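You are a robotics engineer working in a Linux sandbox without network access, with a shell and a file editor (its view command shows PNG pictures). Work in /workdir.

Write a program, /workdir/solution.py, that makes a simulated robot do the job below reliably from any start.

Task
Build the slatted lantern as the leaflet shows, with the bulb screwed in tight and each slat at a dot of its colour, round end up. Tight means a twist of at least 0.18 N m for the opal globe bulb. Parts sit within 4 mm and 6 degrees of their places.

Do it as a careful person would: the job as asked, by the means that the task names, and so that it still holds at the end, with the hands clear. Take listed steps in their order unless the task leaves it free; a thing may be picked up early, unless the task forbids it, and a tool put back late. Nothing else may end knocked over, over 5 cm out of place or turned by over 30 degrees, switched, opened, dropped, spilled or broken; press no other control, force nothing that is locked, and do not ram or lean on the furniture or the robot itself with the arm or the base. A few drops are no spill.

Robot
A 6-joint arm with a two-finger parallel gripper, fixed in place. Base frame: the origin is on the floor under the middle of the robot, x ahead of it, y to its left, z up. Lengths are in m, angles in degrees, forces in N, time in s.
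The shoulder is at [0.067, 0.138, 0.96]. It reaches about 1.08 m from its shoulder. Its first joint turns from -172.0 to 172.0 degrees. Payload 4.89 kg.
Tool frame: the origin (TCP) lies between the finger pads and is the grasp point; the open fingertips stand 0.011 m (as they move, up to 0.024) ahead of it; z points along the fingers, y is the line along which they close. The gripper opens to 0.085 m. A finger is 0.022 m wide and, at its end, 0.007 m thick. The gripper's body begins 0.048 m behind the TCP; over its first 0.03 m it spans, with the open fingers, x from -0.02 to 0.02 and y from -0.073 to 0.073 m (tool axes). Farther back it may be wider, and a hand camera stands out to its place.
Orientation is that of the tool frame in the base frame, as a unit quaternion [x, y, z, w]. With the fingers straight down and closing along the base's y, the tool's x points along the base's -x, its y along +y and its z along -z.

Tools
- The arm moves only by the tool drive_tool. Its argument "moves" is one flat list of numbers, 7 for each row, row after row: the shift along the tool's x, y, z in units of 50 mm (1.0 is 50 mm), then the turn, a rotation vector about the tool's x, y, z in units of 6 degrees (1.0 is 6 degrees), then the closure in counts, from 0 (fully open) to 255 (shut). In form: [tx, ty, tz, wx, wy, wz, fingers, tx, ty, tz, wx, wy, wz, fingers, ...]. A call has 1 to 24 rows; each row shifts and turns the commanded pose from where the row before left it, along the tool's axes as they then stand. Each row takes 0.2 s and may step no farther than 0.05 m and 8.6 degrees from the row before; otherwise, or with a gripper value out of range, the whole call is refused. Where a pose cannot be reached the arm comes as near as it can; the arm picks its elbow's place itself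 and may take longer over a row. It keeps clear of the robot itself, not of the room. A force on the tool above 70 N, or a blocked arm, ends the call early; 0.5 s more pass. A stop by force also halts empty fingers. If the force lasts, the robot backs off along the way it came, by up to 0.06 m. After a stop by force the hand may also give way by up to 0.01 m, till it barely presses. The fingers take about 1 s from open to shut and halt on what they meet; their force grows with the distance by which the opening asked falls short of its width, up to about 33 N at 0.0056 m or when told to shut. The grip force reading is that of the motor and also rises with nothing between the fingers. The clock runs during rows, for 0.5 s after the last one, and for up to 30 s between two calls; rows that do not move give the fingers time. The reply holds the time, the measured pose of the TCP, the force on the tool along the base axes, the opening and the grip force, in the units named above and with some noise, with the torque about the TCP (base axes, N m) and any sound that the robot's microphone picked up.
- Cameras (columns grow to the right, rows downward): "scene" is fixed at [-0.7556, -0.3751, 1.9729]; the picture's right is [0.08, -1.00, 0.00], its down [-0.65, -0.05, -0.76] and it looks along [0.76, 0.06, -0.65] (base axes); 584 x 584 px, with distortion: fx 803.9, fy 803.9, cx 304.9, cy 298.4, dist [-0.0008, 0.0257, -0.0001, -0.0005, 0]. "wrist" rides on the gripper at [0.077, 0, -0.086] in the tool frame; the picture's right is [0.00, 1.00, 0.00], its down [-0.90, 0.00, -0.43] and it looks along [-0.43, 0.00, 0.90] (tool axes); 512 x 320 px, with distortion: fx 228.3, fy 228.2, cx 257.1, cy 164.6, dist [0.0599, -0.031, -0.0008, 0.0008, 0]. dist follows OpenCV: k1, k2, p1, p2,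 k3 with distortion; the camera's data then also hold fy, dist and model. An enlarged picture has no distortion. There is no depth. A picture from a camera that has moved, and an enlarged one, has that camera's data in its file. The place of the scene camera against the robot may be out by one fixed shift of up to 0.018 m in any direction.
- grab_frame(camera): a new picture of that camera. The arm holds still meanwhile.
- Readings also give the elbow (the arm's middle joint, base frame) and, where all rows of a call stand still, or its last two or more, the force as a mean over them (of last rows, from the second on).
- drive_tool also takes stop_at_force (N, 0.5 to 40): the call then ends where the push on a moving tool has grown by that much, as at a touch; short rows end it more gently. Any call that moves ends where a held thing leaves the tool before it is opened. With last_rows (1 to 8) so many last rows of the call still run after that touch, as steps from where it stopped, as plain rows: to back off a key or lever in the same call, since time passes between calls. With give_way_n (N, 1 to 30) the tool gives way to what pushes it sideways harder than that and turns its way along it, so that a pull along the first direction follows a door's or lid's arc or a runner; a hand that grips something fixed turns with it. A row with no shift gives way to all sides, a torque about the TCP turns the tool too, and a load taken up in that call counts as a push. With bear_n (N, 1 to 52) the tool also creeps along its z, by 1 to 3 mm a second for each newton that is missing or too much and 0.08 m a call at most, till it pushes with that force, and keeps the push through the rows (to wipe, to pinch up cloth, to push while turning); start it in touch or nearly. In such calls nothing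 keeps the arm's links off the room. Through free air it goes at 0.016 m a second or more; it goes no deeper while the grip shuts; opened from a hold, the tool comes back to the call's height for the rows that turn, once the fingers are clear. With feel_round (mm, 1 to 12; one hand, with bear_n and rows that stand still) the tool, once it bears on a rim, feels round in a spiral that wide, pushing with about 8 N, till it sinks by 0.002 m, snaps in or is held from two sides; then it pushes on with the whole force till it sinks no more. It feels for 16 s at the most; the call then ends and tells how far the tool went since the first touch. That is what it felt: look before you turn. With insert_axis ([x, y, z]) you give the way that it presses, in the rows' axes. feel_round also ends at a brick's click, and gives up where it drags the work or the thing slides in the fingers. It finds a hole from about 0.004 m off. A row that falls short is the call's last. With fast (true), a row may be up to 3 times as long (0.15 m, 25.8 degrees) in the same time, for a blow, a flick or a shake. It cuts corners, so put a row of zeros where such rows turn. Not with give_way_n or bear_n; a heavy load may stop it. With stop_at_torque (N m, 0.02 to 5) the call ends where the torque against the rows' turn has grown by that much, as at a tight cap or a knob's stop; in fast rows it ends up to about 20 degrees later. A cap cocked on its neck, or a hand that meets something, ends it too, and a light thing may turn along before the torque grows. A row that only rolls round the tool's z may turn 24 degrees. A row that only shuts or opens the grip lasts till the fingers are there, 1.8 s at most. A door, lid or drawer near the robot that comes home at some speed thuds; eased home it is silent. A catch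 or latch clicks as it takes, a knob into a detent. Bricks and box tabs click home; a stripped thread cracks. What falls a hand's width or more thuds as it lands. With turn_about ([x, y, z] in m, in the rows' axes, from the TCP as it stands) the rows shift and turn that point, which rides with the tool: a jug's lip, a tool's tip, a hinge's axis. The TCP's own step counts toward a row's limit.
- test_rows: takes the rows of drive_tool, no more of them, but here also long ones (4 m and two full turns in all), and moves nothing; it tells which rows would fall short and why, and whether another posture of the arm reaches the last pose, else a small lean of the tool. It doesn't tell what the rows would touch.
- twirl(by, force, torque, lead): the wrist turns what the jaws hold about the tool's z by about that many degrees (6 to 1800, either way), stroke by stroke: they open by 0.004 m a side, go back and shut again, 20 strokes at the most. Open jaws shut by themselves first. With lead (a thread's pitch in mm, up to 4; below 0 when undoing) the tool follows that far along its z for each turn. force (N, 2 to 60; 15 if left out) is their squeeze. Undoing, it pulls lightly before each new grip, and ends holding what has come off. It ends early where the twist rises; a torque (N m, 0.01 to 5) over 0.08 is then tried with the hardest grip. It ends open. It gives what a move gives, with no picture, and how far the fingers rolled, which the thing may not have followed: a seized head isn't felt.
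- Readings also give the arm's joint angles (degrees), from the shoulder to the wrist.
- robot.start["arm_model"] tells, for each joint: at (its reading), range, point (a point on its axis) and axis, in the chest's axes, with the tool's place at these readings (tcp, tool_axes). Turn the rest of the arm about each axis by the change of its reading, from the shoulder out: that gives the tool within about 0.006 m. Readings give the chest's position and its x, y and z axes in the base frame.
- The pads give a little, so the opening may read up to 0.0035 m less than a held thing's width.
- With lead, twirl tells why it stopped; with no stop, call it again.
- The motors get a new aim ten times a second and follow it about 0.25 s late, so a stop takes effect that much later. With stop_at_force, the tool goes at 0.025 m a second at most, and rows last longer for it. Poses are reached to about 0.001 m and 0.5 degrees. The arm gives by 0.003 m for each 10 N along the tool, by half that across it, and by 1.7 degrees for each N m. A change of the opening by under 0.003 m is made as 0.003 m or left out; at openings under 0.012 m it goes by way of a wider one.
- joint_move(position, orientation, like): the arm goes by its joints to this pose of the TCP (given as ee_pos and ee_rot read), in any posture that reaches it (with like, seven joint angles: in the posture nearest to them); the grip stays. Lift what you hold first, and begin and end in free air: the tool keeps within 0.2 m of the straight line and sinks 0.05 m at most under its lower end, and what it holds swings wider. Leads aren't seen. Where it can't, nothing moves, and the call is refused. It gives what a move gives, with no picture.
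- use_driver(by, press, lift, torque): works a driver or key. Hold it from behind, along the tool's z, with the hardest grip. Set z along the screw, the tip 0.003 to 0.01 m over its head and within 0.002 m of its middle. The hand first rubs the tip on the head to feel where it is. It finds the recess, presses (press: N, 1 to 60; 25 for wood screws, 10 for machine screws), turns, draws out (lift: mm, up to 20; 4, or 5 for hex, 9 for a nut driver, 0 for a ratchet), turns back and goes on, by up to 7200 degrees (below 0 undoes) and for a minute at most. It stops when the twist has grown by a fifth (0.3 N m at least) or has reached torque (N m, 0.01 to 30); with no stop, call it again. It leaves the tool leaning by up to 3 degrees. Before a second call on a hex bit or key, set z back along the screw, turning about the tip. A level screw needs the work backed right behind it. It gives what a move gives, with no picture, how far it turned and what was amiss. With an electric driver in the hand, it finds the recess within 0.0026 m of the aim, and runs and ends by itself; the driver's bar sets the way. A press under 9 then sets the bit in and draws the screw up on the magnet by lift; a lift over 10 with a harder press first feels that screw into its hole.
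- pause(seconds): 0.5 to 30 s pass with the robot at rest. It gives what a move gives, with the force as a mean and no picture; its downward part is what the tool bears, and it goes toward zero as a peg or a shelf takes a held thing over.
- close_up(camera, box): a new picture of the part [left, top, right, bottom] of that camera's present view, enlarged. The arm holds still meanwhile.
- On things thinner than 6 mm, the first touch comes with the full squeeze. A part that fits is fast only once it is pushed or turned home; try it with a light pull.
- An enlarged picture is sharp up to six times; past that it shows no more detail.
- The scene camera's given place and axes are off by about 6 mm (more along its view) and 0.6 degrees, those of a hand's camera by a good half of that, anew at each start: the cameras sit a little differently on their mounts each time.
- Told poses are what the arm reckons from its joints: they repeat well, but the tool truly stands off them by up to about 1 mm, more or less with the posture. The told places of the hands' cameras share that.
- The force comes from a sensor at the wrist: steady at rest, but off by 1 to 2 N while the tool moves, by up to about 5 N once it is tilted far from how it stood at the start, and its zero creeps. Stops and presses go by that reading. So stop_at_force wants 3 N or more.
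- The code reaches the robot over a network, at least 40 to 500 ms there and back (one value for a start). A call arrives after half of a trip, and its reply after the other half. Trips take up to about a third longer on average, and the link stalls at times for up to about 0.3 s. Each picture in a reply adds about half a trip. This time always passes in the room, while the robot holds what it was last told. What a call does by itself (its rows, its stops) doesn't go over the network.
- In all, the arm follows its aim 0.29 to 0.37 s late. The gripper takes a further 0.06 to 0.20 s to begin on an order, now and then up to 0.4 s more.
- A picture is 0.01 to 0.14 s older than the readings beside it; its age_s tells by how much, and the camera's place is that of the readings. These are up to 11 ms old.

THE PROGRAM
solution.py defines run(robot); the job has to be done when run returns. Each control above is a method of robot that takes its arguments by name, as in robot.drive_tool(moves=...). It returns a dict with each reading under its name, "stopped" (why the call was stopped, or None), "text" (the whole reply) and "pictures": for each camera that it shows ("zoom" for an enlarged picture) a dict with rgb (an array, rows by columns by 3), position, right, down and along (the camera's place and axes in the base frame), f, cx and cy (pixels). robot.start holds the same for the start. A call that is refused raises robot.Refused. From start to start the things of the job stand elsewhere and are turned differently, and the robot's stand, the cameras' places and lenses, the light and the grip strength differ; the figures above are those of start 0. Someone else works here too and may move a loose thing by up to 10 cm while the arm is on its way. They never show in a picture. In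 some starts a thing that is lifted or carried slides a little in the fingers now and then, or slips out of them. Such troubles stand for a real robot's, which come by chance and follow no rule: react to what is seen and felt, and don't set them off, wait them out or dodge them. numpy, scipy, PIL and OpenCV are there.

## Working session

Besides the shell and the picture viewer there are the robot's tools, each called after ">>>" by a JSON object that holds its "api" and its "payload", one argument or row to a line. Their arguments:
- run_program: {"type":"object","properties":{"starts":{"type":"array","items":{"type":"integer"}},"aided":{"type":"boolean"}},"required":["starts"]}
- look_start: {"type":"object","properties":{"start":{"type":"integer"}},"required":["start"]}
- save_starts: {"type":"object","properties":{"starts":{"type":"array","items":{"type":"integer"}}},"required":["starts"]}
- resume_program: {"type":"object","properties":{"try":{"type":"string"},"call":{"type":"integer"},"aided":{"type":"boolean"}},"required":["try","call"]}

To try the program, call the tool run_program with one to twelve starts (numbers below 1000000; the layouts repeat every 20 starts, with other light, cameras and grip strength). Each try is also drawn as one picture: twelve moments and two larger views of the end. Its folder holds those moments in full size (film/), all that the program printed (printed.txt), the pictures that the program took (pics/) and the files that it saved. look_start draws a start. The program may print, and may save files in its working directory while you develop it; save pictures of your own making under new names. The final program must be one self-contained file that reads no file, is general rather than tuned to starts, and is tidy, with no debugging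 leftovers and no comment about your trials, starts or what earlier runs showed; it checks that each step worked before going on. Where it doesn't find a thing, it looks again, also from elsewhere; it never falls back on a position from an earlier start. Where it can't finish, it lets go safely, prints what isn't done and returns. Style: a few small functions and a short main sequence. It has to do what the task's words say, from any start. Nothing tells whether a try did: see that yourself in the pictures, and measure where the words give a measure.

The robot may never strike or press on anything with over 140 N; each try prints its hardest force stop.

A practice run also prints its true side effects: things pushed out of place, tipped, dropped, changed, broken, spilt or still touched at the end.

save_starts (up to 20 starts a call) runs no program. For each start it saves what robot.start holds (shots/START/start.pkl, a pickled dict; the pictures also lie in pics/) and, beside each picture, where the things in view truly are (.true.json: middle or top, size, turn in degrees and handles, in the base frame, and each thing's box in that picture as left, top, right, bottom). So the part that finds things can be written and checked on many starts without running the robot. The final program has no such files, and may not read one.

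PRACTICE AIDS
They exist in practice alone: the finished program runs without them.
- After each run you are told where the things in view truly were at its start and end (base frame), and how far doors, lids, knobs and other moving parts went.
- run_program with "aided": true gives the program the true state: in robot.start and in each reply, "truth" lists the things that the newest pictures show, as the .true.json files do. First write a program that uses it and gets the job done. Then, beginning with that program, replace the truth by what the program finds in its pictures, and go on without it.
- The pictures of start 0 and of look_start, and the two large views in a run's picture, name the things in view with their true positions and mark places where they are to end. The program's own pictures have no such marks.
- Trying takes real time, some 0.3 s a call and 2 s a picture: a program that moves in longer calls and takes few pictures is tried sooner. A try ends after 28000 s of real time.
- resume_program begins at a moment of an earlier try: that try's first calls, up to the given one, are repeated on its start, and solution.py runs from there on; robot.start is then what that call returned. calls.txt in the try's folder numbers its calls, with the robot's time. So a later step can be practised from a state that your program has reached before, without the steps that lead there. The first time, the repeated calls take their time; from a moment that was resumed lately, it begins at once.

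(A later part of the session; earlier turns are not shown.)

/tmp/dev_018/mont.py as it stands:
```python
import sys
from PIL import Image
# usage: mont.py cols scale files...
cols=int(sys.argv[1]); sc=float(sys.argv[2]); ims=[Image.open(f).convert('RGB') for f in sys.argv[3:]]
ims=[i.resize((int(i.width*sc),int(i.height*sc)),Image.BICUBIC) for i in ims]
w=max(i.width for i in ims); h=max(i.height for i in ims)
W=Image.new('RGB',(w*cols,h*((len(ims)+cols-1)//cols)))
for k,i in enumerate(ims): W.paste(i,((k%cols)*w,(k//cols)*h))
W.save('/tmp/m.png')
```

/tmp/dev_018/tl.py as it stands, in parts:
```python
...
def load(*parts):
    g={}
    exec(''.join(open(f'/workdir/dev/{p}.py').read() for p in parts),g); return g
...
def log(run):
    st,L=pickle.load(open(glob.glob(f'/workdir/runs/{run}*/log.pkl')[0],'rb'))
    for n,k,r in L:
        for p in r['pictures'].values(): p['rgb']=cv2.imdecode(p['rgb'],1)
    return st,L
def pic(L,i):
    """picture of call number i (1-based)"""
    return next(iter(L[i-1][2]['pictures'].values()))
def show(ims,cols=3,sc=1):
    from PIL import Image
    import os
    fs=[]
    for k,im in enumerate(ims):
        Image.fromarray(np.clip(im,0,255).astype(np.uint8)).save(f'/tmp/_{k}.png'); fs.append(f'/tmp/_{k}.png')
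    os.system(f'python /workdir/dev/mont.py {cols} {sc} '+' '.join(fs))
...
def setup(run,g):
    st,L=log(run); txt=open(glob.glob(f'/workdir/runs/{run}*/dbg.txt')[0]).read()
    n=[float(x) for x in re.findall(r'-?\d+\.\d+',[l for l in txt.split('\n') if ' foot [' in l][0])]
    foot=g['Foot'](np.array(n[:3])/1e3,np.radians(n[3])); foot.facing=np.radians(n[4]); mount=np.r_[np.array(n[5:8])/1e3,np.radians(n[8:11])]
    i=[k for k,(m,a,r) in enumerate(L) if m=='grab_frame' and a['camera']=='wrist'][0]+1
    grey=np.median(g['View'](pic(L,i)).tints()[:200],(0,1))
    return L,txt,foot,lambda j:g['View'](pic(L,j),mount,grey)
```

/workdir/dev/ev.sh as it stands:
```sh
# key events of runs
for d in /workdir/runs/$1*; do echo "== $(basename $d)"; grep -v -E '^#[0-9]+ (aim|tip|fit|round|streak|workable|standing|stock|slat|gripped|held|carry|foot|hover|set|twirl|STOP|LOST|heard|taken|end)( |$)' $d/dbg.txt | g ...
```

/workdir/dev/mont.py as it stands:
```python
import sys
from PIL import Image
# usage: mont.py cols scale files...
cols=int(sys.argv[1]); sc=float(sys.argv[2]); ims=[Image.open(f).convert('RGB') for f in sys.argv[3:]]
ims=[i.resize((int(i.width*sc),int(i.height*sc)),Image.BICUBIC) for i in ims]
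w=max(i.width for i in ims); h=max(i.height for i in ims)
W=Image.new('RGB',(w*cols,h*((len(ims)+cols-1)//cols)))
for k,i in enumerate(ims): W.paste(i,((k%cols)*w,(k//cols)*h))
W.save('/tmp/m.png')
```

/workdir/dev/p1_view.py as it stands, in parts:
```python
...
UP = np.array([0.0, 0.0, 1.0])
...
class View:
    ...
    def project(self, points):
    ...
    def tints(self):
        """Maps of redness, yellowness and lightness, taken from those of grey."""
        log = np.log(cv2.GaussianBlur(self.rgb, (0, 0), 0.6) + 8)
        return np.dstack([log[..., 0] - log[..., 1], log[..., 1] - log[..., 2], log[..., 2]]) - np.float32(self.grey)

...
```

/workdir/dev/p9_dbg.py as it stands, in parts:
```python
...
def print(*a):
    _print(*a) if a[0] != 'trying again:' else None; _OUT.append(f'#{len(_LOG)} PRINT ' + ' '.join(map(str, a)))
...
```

>>> {"api": "run_program", "payload": {
  "starts": [0,2,3,5,6,7],
  "aided": true
}}

```text
start 0: the program ran to its end; ended at 868 s after 431 calls; force stops 0; side effects: none; picture: runs/026_start0/film.png
truly, at the start (base frame, m): diffuser tube middle [0.236, -0.491, 0.809], turned -135.0 degrees; red slat middle [0.651, -0.224, 0.834], turned -45.0 degrees; plain slat middle [0.352, -0.411, 0.834], turned -45.0 degrees; blue slat middle [0.622, -0.254, 0.834], turned -45.0 degrees; red slat middle [0.381, -0.381, 0.834], turned -45.0 degrees; plain slat middle [0.322, -0.44, 0.834], turned -45.0 degrees; blue slat middle [0.681, -0.194, 0.834], turned -45.0 degrees; red slat middle [0.565, -0.197, 0.834], turned -45.0 degrees; plain slat middle [0.378, -0.497, 0.834], turned -45.0 degrees; blue slat middle [0.438, -0.437, 0.834], turned -45.0 degrees; red slat middle [0.408, -0.467, 0.834], turned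 -45.0 degrees; plain slat middle [0.595, -0.167, 0.834], turned -45.0 degrees; blue slat middle [0.625, -0.138, 0.834], turned -45.0 degrees; lantern lid middle [0.344, -0.588, 0.782], turned -135.0 degrees; opal globe bulb middle [0.713, -0.099, 0.791], turned -135.0 degrees
truly, at the end (base frame, m): diffuser tube middle [0.518, -0.336, 0.835], turned -135.0 degrees; plain slat middle [0.478, -0.325, 0.84], turned -104.0 degrees; red slat middle [0.489, -0.306, 0.84], turned -133.0 degrees; blue slat middle [0.479, -0.347, 0.84], turned -74.0 degrees; plain slat middle [0.509, -0.376, 0.84], turned -13.0 degrees; blue slat middle [0.507, -0.295, 0.84], turned 16.0 degrees; red slat middle [0.49, -0.366, 0.84], turned -44.0 degrees; plain slat middle [0.529, -0.294, 0.84], turned -13.0 degrees; lantern lid middle [0.519, -0.337, 0.924], turned -135.0 degrees; lantern foot middle [0.519, -0.335, 0.791], turned -134.0 degrees; grey craft board middle [0.512, -0.328, 0.76], turned -135.0 degrees; slatted lantern leaflet middle [0.776, -0.52, 0.873], turned -142.0 degrees

start 2: the program ran to its end; ended at 1434 s after 1045 calls; force stops 0; side effects: none; picture: runs/026_start2/film.png
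truly, at the start (base frame, m): diffuser tube middle [0.272, -0.455, 0.809], turned -135.0 degrees; red slat middle [0.687, -0.188, 0.834], turned -45.0 degrees; plain slat middle [0.387, -0.375, 0.834], turned -45.0 degrees; blue slat middle [0.657, -0.218, 0.834], turned -45.0 degrees; red slat middle [0.417, -0.345, 0.834], turned -45.0 degrees; plain slat middle [0.357, -0.405, 0.834], turned -45.0 degrees; blue slat middle [0.717, -0.159, 0.834], turned -45.0 degrees; red slat middle [0.601, -0.162, 0.834], turned -45.0 degrees; plain slat middle [0.414, -0.461, 0.834], turned -45.0 degrees; blue slat middle [0.473, -0.402, 0.834], turned -45.0 degrees; red slat middle [0.444, -0.432, 0.834], turned -45.0 degrees; plain slat middle [0.63, -0.132, 0.834], turned -45.0 degrees; blue slat middle [0.66, -0.102, 0.834], turned -45.0 degrees; lantern lid middle [0.379, -0.553, 0.782], turned -135.0 degrees; opal globe bulb middle [0.748, -0.063, 0.791], turned -135.0 degrees; lantern foot middle [0.554, -0.3, 0.791], turned -135.0 degrees
truly, at the end (base frame, m): diffuser tube middle [0.554, -0.299, 0.835], turned -135.0 degrees; red slat middle [0.524, -0.271, 0.84], turned -134.0 degrees; plain slat middle [0.514, -0.29, 0.84], turned -104.0 degrees; blue slat middle [0.595, -0.288, 0.84], turned -73.0 degrees; red slat middle [0.583, -0.27, 0.84], turned -44.0 degrees; blue slat middle [0.542, -0.26, 0.84], turned 16.0 degrees; plain slat middle [0.564, -0.259, 0.84], turned -14.0 degrees; lantern lid middle [0.555, -0.299, 0.924], turned -135.0 degrees; lantern foot middle [0.554, -0.3, 0.791], turned -134.0 degrees; grey craft board middle [0.547, -0.293, 0.76], turned -135.0 degrees; slatted lantern leaflet middle [0.82, -0.513, 0.873], turned -129.0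 degrees

start 3: the program ran to its end; ended at 668 s after 431 calls; force stops 0; side effects: none; picture: runs/026_start3/film.png
truly, at the start (base frame, m): diffuser tube middle [0.378, -0.42, 0.809], turned -135.0 degrees; red slat middle [0.793, -0.153, 0.834], turned -45.0 degrees; plain slat middle [0.493, -0.34, 0.834], turned -45.0 degrees; blue slat middle [0.763, -0.183, 0.834], turned -45.0 degrees; red slat middle [0.523, -0.31, 0.834], turned -45.0 degrees; plain slat middle [0.463, -0.37, 0.834], turned -45.0 degrees; blue slat middle [0.823, -0.123, 0.834], turned -45.0 degrees; red slat middle [0.707, -0.126, 0.834], turned -45.0 degrees; plain slat middle [0.52, -0.426, 0.834], turned -45.0 degrees; blue slat middle [0.579, -0.367, 0.834], turned -45.0 degrees; red slat middle [0.55, -0.396, 0.834], turned -45.0 degrees; plain slat middle [0.736, -0.097, 0.834], turned -45.0 degrees; blue slat middle [0.766, -0.067, 0.834], turned -45.0 degrees; lantern lid middle [0.485, -0.518, 0.782], turned -135.0 degrees; opal globe bulb middle [0.855, -0.028, 0.791], turned -135.0 degrees
truly, at the end (base frame, m): diffuser tube middle [0.66, -0.264, 0.835], turned -135.0 degrees; red slat middle [0.691, -0.294, 0.84], turned -134.0 degrees; plain slat middle [0.62, -0.254, 0.84], turned -103.0 degrees; blue slat middle [0.701, -0.253, 0.84], turned -73.0 degrees; red slat middle [0.63, -0.235, 0.84], turned -134.0 degrees; blue slat middle [0.62, -0.276, 0.84], turned -74.0 degrees; red slat middle [0.689, -0.234, 0.84], turned -44.0 degrees; blue slat middle [0.649, -0.224, 0.84], turned 16.0 degrees; plain slat middle [0.67, -0.224, 0.84], turned -13.0 degrees; lantern lid middle [0.66, -0.265, 0.924], turned -135.0 degrees; lantern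 foot middle [0.66, -0.264, 0.791], turned -134.0 degrees; grey craft board middle [0.653, -0.257, 0.76], turned -135.0 degrees; slatted lantern leaflet middle [0.837, -0.513, 0.873], turned -129.0 degrees

start 5: the program ran to its end; ended at 771 s after 529 calls; force stops 0; side effects: none; picture: runs/026_start5/film.png
truly, at the start (base frame, m): diffuser tube middle [0.342, -0.597, 0.809], turned -135.0 degrees; red slat middle [0.758, -0.33, 0.834], turned -45.0 degrees; plain slat middle [0.458, -0.517, 0.834], turned -45.0 degrees; blue slat middle [0.728, -0.36, 0.834], turned -45.0 degrees; red slat middle [0.487, -0.487, 0.834], turned -45.0 degrees; plain slat middle [0.428, -0.546, 0.834], turned -45.0 degrees; blue slat middle [0.787, -0.3, 0.834], turned -45.0 degrees; red slat middle [0.671, -0.303, 0.834], turned -45.0 degrees; plain slat middle [0.485, -0.603, 0.834], turned -45.0 degrees; blue slat middle [0.544, -0.544, 0.834], turned -45.0 degrees; red slat middle [0.514, -0.573, 0.834], turned -45.0 degrees; plain slat middle [0.701, -0.273, 0.834], turned -45.0 degrees; blue slat middle [0.731, -0.244, 0.834], turned -45.0 degrees; lantern lid middle [0.45, -0.694, 0.782], turned -135.0 degrees; opal globe bulb middle [0.819, -0.205, 0.791], turned -135.0 degrees; lantern foot middle [0.625, -0.441, 0.791], turned -135.0 degrees
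truly, at the end (base frame, m): diffuser tube middle [0.624, -0.442, 0.835], turned -135.0 degrees; red slat middle [0.654, -0.411, 0.84], turned -44.0 degrees; plain slat middle [0.584, -0.431, 0.84], turned -104.0 degrees; blue slat middle [0.727, -0.36, 0.834], turned -45.0 degrees; red slat middle [0.596, -0.472, 0.84], turned -44.0 degrees; plain slat middle [0.428, -0.547, 0.834], turned -45.0 degrees; blue slat middle [0.787, -0.301, 0.834], turned -45.0 degrees; red slat middle [0.478, -0.679, 0.793], turned -61.0 degrees; plain slat middle [0.611, -0.612, 0.768], turned 147.0 degrees; blue slat middle [0.544, -0.544, 0.834], turned -45.0 degrees; red slat middle [0.655, -0.471, 0.84], turned -134.0 degrees; plain slat middle [0.635, -0.401, 0.84], turned -14.0 degrees; blue slat middle [0.73, -0.244, 0.834], turned -45.0 degrees; lantern lid middle [0.449, -0.695, 0.782], turned -135.0 degrees; opal globe bulb middle [0.625, -0.441, 0.835], turned 53.0 degrees; lantern foot middle [0.625, -0.441, 0.791], turned -134.0 degrees
not done: the hand did not arrive (out of reach)

start 6: the program ran to its end; ended at 897 s after 632 calls; force stops 0; side effects: none; picture: runs/026_start6/film.png
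truly, at the start (base frame, m): diffuser tube middle [0.342, -0.455, 0.809], turned -135.0 degrees; red slat middle [0.758, -0.189, 0.834], turned -45.0 degrees; plain slat middle [0.458, -0.375, 0.834], turned -45.0 degrees; blue slat middle [0.728, -0.218, 0.834], turned -45.0 degrees; red slat middle [0.487, -0.346, 0.834], turned -45.0 degrees; plain slat middle [0.428, -0.405, 0.834], turned -45.0 degrees; blue slat middle [0.787, -0.159, 0.834], turned -45.0 degrees; red slat middle [0.671, -0.162, 0.834], turned -45.0 degrees; plain slat middle [0.485, -0.462, 0.834], turned -45.0 degrees; blue slat middle [0.544, -0.402, 0.834], turned -45.0 degrees; red slat middle [0.514, -0.432, 0.834], turned -45.0 degrees; plain slat middle [0.701, -0.132, 0.834], turned -45.0 degrees; blue slat middle [0.731, -0.102, 0.834], turned -45.0 degrees; lantern lid middle [0.45, -0.553, 0.782], turned -135.0 degrees; opal globe bulb middle [0.819, -0.063, 0.791], turned -135.0 degrees
truly, at the end (base frame, m): diffuser tube middle [0.625, -0.299, 0.835], turned -135.0 degrees; red slat middle [0.655, -0.329, 0.84], turned -134.0 degrees; plain slat middle [0.584, -0.29, 0.84], turned -104.0 degrees; blue slat middle [0.665, -0.288, 0.84], turned -73.0 degrees; red slat middle [0.594, -0.271, 0.84], turned -134.0 degrees; plain slat middle [0.666, -0.31, 0.84], turned -104.0 degrees; blue slat middle [0.585, -0.312, 0.84], turned -74.0 degrees; red slat middle [0.654, -0.269, 0.84], turned -44.0 degrees; plain slat middle [0.615, -0.341, 0.84], turned -13.0 degrees; blue slat middle [0.613, -0.26, 0.84], turned 17.0 degrees; red slat middle [0.595, -0.331, 0.84], turned 136.0 degrees; plain slat middle [0.635, -0.259, 0.84], turned -14.0 degrees; blue slat middle [0.637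, -0.34, 0.84], turned 16.0 degrees; lantern lid middle [0.498, -0.532, 0.782], turned -139.0 degrees; lantern foot middle [0.625, -0.3, 0.791], turned -134.0 degrees; grey craft board middle [0.618, -0.293, 0.76], turned -135.0 degrees
not done: the lid is not where it was seen

start 7: the program ran to its end; ended at 698 s after 441 calls; force stops 0; side effects: none; picture: runs/026_start7/film.png
truly, at the start (base frame, m): diffuser tube middle [0.272, -0.455, 0.809], turned -135.0 degrees; red slat middle [0.687, -0.188, 0.834], turned -45.0 degrees; plain slat middle [0.387, -0.375, 0.834], turned -45.0 degrees; blue slat middle [0.657, -0.218, 0.834], turned -45.0 degrees; red slat middle [0.417, -0.345, 0.834], turned -45.0 degrees; plain slat middle [0.357, -0.405, 0.834], turned -45.0 degrees; blue slat middle [0.717, -0.159, 0.834], turned -45.0 degrees; red slat middle [0.601, -0.162, 0.834], turned -45.0 degrees; plain slat middle [0.414, -0.461, 0.834], turned -45.0 degrees; blue slat middle [0.473, -0.402, 0.834], turned -45.0 degrees; red slat middle [0.444, -0.432, 0.834], turned -45.0 degrees; plain slat middle [0.63, -0.132, 0.834], turned -45.0 degrees; blue slat middle [0.66, -0.102, 0.834], turned -45.0 degrees; lantern lid middle [0.379, -0.553, 0.782], turned -135.0 degrees; opal globe bulb middle [0.748, -0.063, 0.791], turned -135.0 degrees; lantern foot middle [0.554, -0.3, 0.791], turned -135.0 degrees
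truly, at the end (base frame, m): diffuser tube middle [0.554, -0.299, 0.835], turned -135.0 degrees; plain slat middle [0.514, -0.29, 0.84], turned -104.0 degrees; blue slat middle [0.595, -0.288, 0.84], turned -73.0 degrees; red slat middle [0.524, -0.271, 0.84], turned -133.0 degrees; plain slat middle [0.595, -0.31, 0.84], turned -104.0 degrees; red slat middle [0.583, -0.269, 0.84], turned -44.0 degrees; blue slat middle [0.542, -0.259, 0.84], turned 16.0 degrees; plain slat middle [0.564, -0.259, 0.84], turned -13.0 degrees; lantern lid middle [0.554, -0.299, 0.924], turned -135.0 degrees; lantern foot middle [0.554, -0.3, 0.791], turned -134.0 degrees; grey craft board middle [0.547, -0.293, 0.76], turned -135.0 degrees; slatted lantern leaflet middle [0.749, -0.579, 0.873], turned -141.0 degrees
```

```bash
cd /workdir; sh dev/ev.sh 026 | sed 's/true \[.*//' | grep -v -E 'at grip|laid'
```

```text
== 026_start0
== 026_start2
#103 ! (TEST drop carry row 2)
#120 SLOT 1 red RESCUE
#140 fallen red 0.46 [545.32 -220.57 779.17] tilt 76.94 way -121.99 
#154 edge grip 4 [0.00 20.84 -52.30] tilt 6.94 way 225.02
#180 fallen red 0.85 [408.19 -550.74 795.71] tilt 62.06 way -178.75 
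#218 ! (TEST drop carry row 2)
#260 SLOT 4 red RESCUE
#280 fallen red 0.82 [476.04 -269.80 760.34] tilt 90.11 way 51.69 
#290 ! there is no room to take up the fallen slat
#307 SLOT 4 red RESCUE
#327 fallen red 0.81 [475.97 -269.61 760.59] tilt 90.16 way 51.59 
#339 ! there is no room to take up the fallen slat
#356 SLOT 4 red RESCUE
#376 fallen red 0.81 [475.96 -269.77 760.57] tilt 90.01 way 51.70 
#386 ! there is no room to take up the fallen slat
#430 SLOT 10 red RESCUE
#450 fallen red 0.83 [476.01 -269.69 760.33] tilt 90.22 way 51.61 
#460 ! there is no room to take up the fallen slat
#504 SLOT 10 red RESCUE
#524 fallen red 0.86 [476.03 -269.63 760.15] tilt 90.22 way 51.64 
#536 ! there is no room to take up the fallen slat
#578 SLOT 10 red RESCUE
#598 fallen red 0.81 [475.95 -269.66 760.78] tilt 89.83 way 51.67 
#613 edge grip 4 [-0.00 20.84 -57.70] tilt 20.17 way -104.98
#642 fallen red 0.86 [406.49 -534.58 794.19] tilt 63.35 way -150.21 
#707 ! (TEST drop carry row 7)
#724 SLOT 11 plain RESCUE
#744 fallen plain 0.34 [510.87 -351.75 827.28] tilt 22.28 way 42.81 
#762 edge grip 4 [0.00 16.28 14.85] tilt 7.72 way 225.02
#789 fallen plain 0.77 [409.85 -549.27 794.88] tilt 62.46 way -179.62 
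#906 ! (TEST drop carry row 2)
#923 SLOT 9 blue RESCUE
#943 fallen blue 0.95 [596.19 -209.35 764.29] tilt 86.99 way -162.99 
#961 edge grip 4 [0.00 20.85 -2.22] tilt 33.01 way -104.98
#988 fallen blue 0.95 [404.76 -535.55 794.18] tilt 62.70 way -150.41 
== 026_start3
== 026_start5
#104 ! (TEST drop carry row 2)
#257 ! (TEST drop carry row 3)
#274 SLOT 8 plain RESCUE
#294 fallen plain 0.04 [493.76 -311.93 791.11] tilt 139.22 way 60.27 
#302 fallen plain 0.11 [613.16 -609.12 758.04] tilt 95.65 way -18.83 
#310 fallen plain 0.02 [574.22 -244.50 828.97] tilt 155.29 way 74.32 
#310 ! a plain slat is nowhere to be seen
#327 SLOT 8 plain RESCUE
#347 fallen plain 0.01 [682.15 -129.56 879.61] tilt 149.86 way 77.88 
#355 fallen plain 0.21 [684.50 -747.46 745.13] tilt 128.74 way -102.90 
#420 ! there is no room to take up the fallen slat
#437 SLOT 4 red RESCUE
#457 fallen red 0.50 [602.17 -357.39 760.71] tilt 89.85 way -138.68 
#473 edge grip 3 [0.00 20.84 -47.70] tilt 20.15 way -104.99
#500 fallen red 0.74 [478.95 -678.61 793.35] tilt 116.77 way 29.43 
#515 edge grip 3 [-0.00 20.85 -57.78] tilt 56.77 way -104.99
#523 ! (stopped in row 5; the commanded pose is now the measured one)
#527 PRINT not done: (out of reach)
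== 026_start6
#155 ! (TEST drop gripped row 3)
#183 ! (TEST drop carry row 1)
#204 ! the red slat is not where it was seen
#225 ! the red slat is not where it was seen
#246 ! the red slat is not where it was seen
#267 ! the red slat is not where it was seen
#284 SLOT 7 red RESCUE
#304 fallen red 0.58 [534.59 -407.94 834.56] tilt 11.44 way 41.49 
#324 edge grip 4 [-0.00 16.28 24.85] tilt 18.56 way -120.00
#351 fallen red 0.72 [482.14 -542.29 794.57] tilt 63.54 way -164.17 
#630 PRINT not done: the lid is not where it was seen
== 026_start7
```

```bash
cd /workdir; grep -E '^#(302|457|500) ' runs/026_start5/dbg.txt | grep -v workable | cut -c1-210;  awk '{n=substr($1,2)+0; if(n>=515)print}' runs/026_start5/dbg.txt | cut -c1-200; grep -E '^#(286) ' runs/026_start5/dbg.txt | tr '\n' ';' | sed 's/#286//g'; /tmp/py - <<'E'
from tl import *
st,L=log('026_start5')
for i in range(520,530):
    n,k,r=L[i-1]; print(i,n,r.get('ee_pos'),r.get('joint angles'),r.get('gripper_width'),[l for l in r['text'].split('\n') if 'reach' in l or 'stop' in l])
show([pic(L,i)['rgb'] for i in (296,298,300,302,451,453,455,457)],4,0.62)
E
```

```text
#302 fit 8.00 0.37 0.41
#302 fit 4.00 0.27 0.22
#302 fit 2.00 0.40 0.40
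#302 fallen plain 0.11 [613.16 -609.12 758.04] tilt 95.65 way -18.83 true [([0.611, -0.612, 0.768], 90)]
#457 fit 8.00 0.64 0.62
#457 fit 4.00 0.61 0.56
#457 fit 2.00 0.82 0.77
#457 fallen red 0.50 [602.17 -357.39 760.71] tilt 89.85 way -138.68 true [([0.603, -0.356, 0.76], 90)]
#500 fit 8.00 0.74 0.85
#500 fit 4.00 0.67 0.81
#500 fit 2.00 0.89 0.91
#500 fallen red 0.74 [478.95 -678.61 793.35] tilt 116.77 way 29.43 true [([0.478, -0.678, 0.793], 64)]
#515 workable 1 18.14
#515 edge grip 3 [-0.00 20.85 -57.78] tilt 56.77 way -104.99
#520 at grip [0.54 -0.41 -1.58] [2.00 0.10 -1.40]
#521 taken | w 18.0 p [443.40 -699.20 839.30] TRUE red slat inhand [-61.11 0.27 -9.20] tilt 64 yaw -60.0
#523 STOP stopped in row 5: the held thing left the tool; th
#523 PRINT trying again: the hand did not arrive (stopped in row 5: the held thing left the tool; the commanded pose is now the measured one)
#523 LOST | w 15.1 p [443.10 -699.10 858.10] TRUE red slat inhand [-76.53 0.51 1.55] tilt 63 yaw -61.0
#527 PRINT not done: the hand did not arrive (out of reach)
#527 end | w 27.1 p [537.40 -604.10 982.10] TRUE blue slat inhand [-94.58 61.84 113.23] tilt 0 yaw -45.0
 streak 0.36; fit 8.00 0.41 0.38; fit 4.00 0.28 0.29; fit 3.00 0.49 0.47; streak 0.32; fit 8.00 0.27 0.26; fit 4.00 0.17 0.17; fit 3.00 0.38 0.39; streak 0.27; fit 8.00 0.32 0.45; fit 4.00 0.19 0.38; fit 3.00 0.18 0.47; streak 0.26; fit 8.00 0.24 0.32; fit 4.00 0.16 0.26; fit 3.00 0.22 0.38; streak 0.25; fit 8.00 0.26 0.23; fit 4.00 0.20 0.18; fit 3.00 0.29 0.23; streak 0.24; fit 8.00 0.35 0.30; fit 4.00 0.18 0.28; fit 3.00 0.18 0.42;520 drive_tool [0.4433, -0.6992, 0.8393] [-56.4, 59.9, 0.0, 59.0, 112.2, 146.6, -82.3] 0.0264 []
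521 drive_tool [0.4434, -0.6992, 0.8393] [-56.3, 59.9, 0.0, 59.3, 112.7, 146.9, -82.1] 0.018 []
522 grab_frame None None None []
523 drive_tool [0.4431, -0.6991, 0.8581] [-56.3, 58.5, 0.0, 59.1, 111.2, 146.9, -82.1] 0.0151 ['stopped in row 5: the held thing left the tool; the commanded pose is now the measured one']
524 grab_frame None None None []
525 drive_tool [0.4431, -0.6991, 0.8581] [-56.3, 58.5, 0.0, 59.1, 111.1, 146.9, -82.1] 0.0271 []
526 drive_tool [0.4433, -0.6992, 0.9967] [-56.3, 50.6, 0.0, 52.7, 96.8, 146.9, -82.1] 0.0271 []
527 drive_tool [0.5374, -0.6041, 0.9821] [-53.0, 70.5, 0.0, 2.4, 46.3, 118.8, -43.0] 0.0271 ['out of reach, approached as far as the arm can: row 7 (row 7: joint 3 at its end (1 is at the shoulder); short by 0.011 m and 3.0 degrees)']
528 grab_frame None None None []
529 grab_frame None None None []
```

View /tmp/m.png

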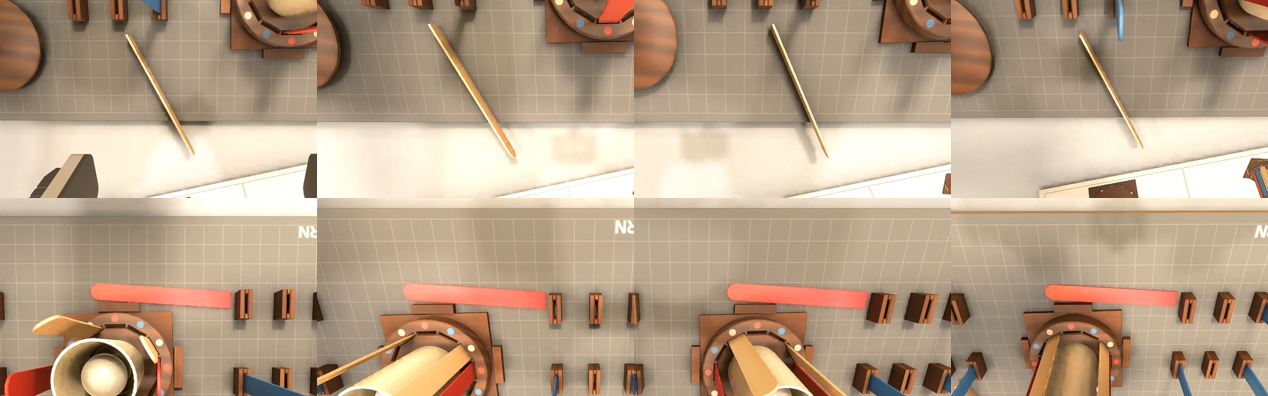

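```bash
cd /workdir; cat > /tmp/a.py <<'E'
from tl import *
g=load('p1_view','p2_hand','p3_find','p3b_fallen'); g['dbg']=lambda *a,**k:print(*a); UP=g['UP']
L,txt,foot,Vw=setup('026_start5',g)
views=[Vw(i) for i in (494,496,498,500)]
maps=[g['fallen_map'](v,'red',[]) for v in views]
w=-np.array([np.cos(.513)*.893,np.sin(.513)*.893,-.45]); m=np.array([.47895,-.67861,.79335])
ims=[]
for way in (w,-w):
    print(g['fit_fallen'](views,[v.tints() for v in views],m,g['lying'](way),[.002,.001])[:2])
for v,mp in zip(views,maps):
    im=v.rgb.copy()
    for p in v.project(m+g['lying'](w).apply(g['slat_rim'](np.zeros(1))[0])): cv2.circle(im,tuple(int(x) for x in p),1,(0,255,0),-1)
    ims.append(im)
show(ims+[np.dstack([x*255]*3) for x in maps],4,.62)
E
/tmp/py /tmp/a.py
```

```text
fit 2.0 0.8856550987730635 0.9142309959898604
fit 1.0 0.6895546041509156 0.8393285607778898
(np.float64(0.8393285607778898), array([ 0.48, -0.68,  0.79]))
fit 2.0 0.8456790883054015 0.9365496891801075
fit 1.0 0.7687320608310598 0.7877783396887401
(np.float64(0.7877783396887401), array([ 0.48, -0.68,  0.79]))
```

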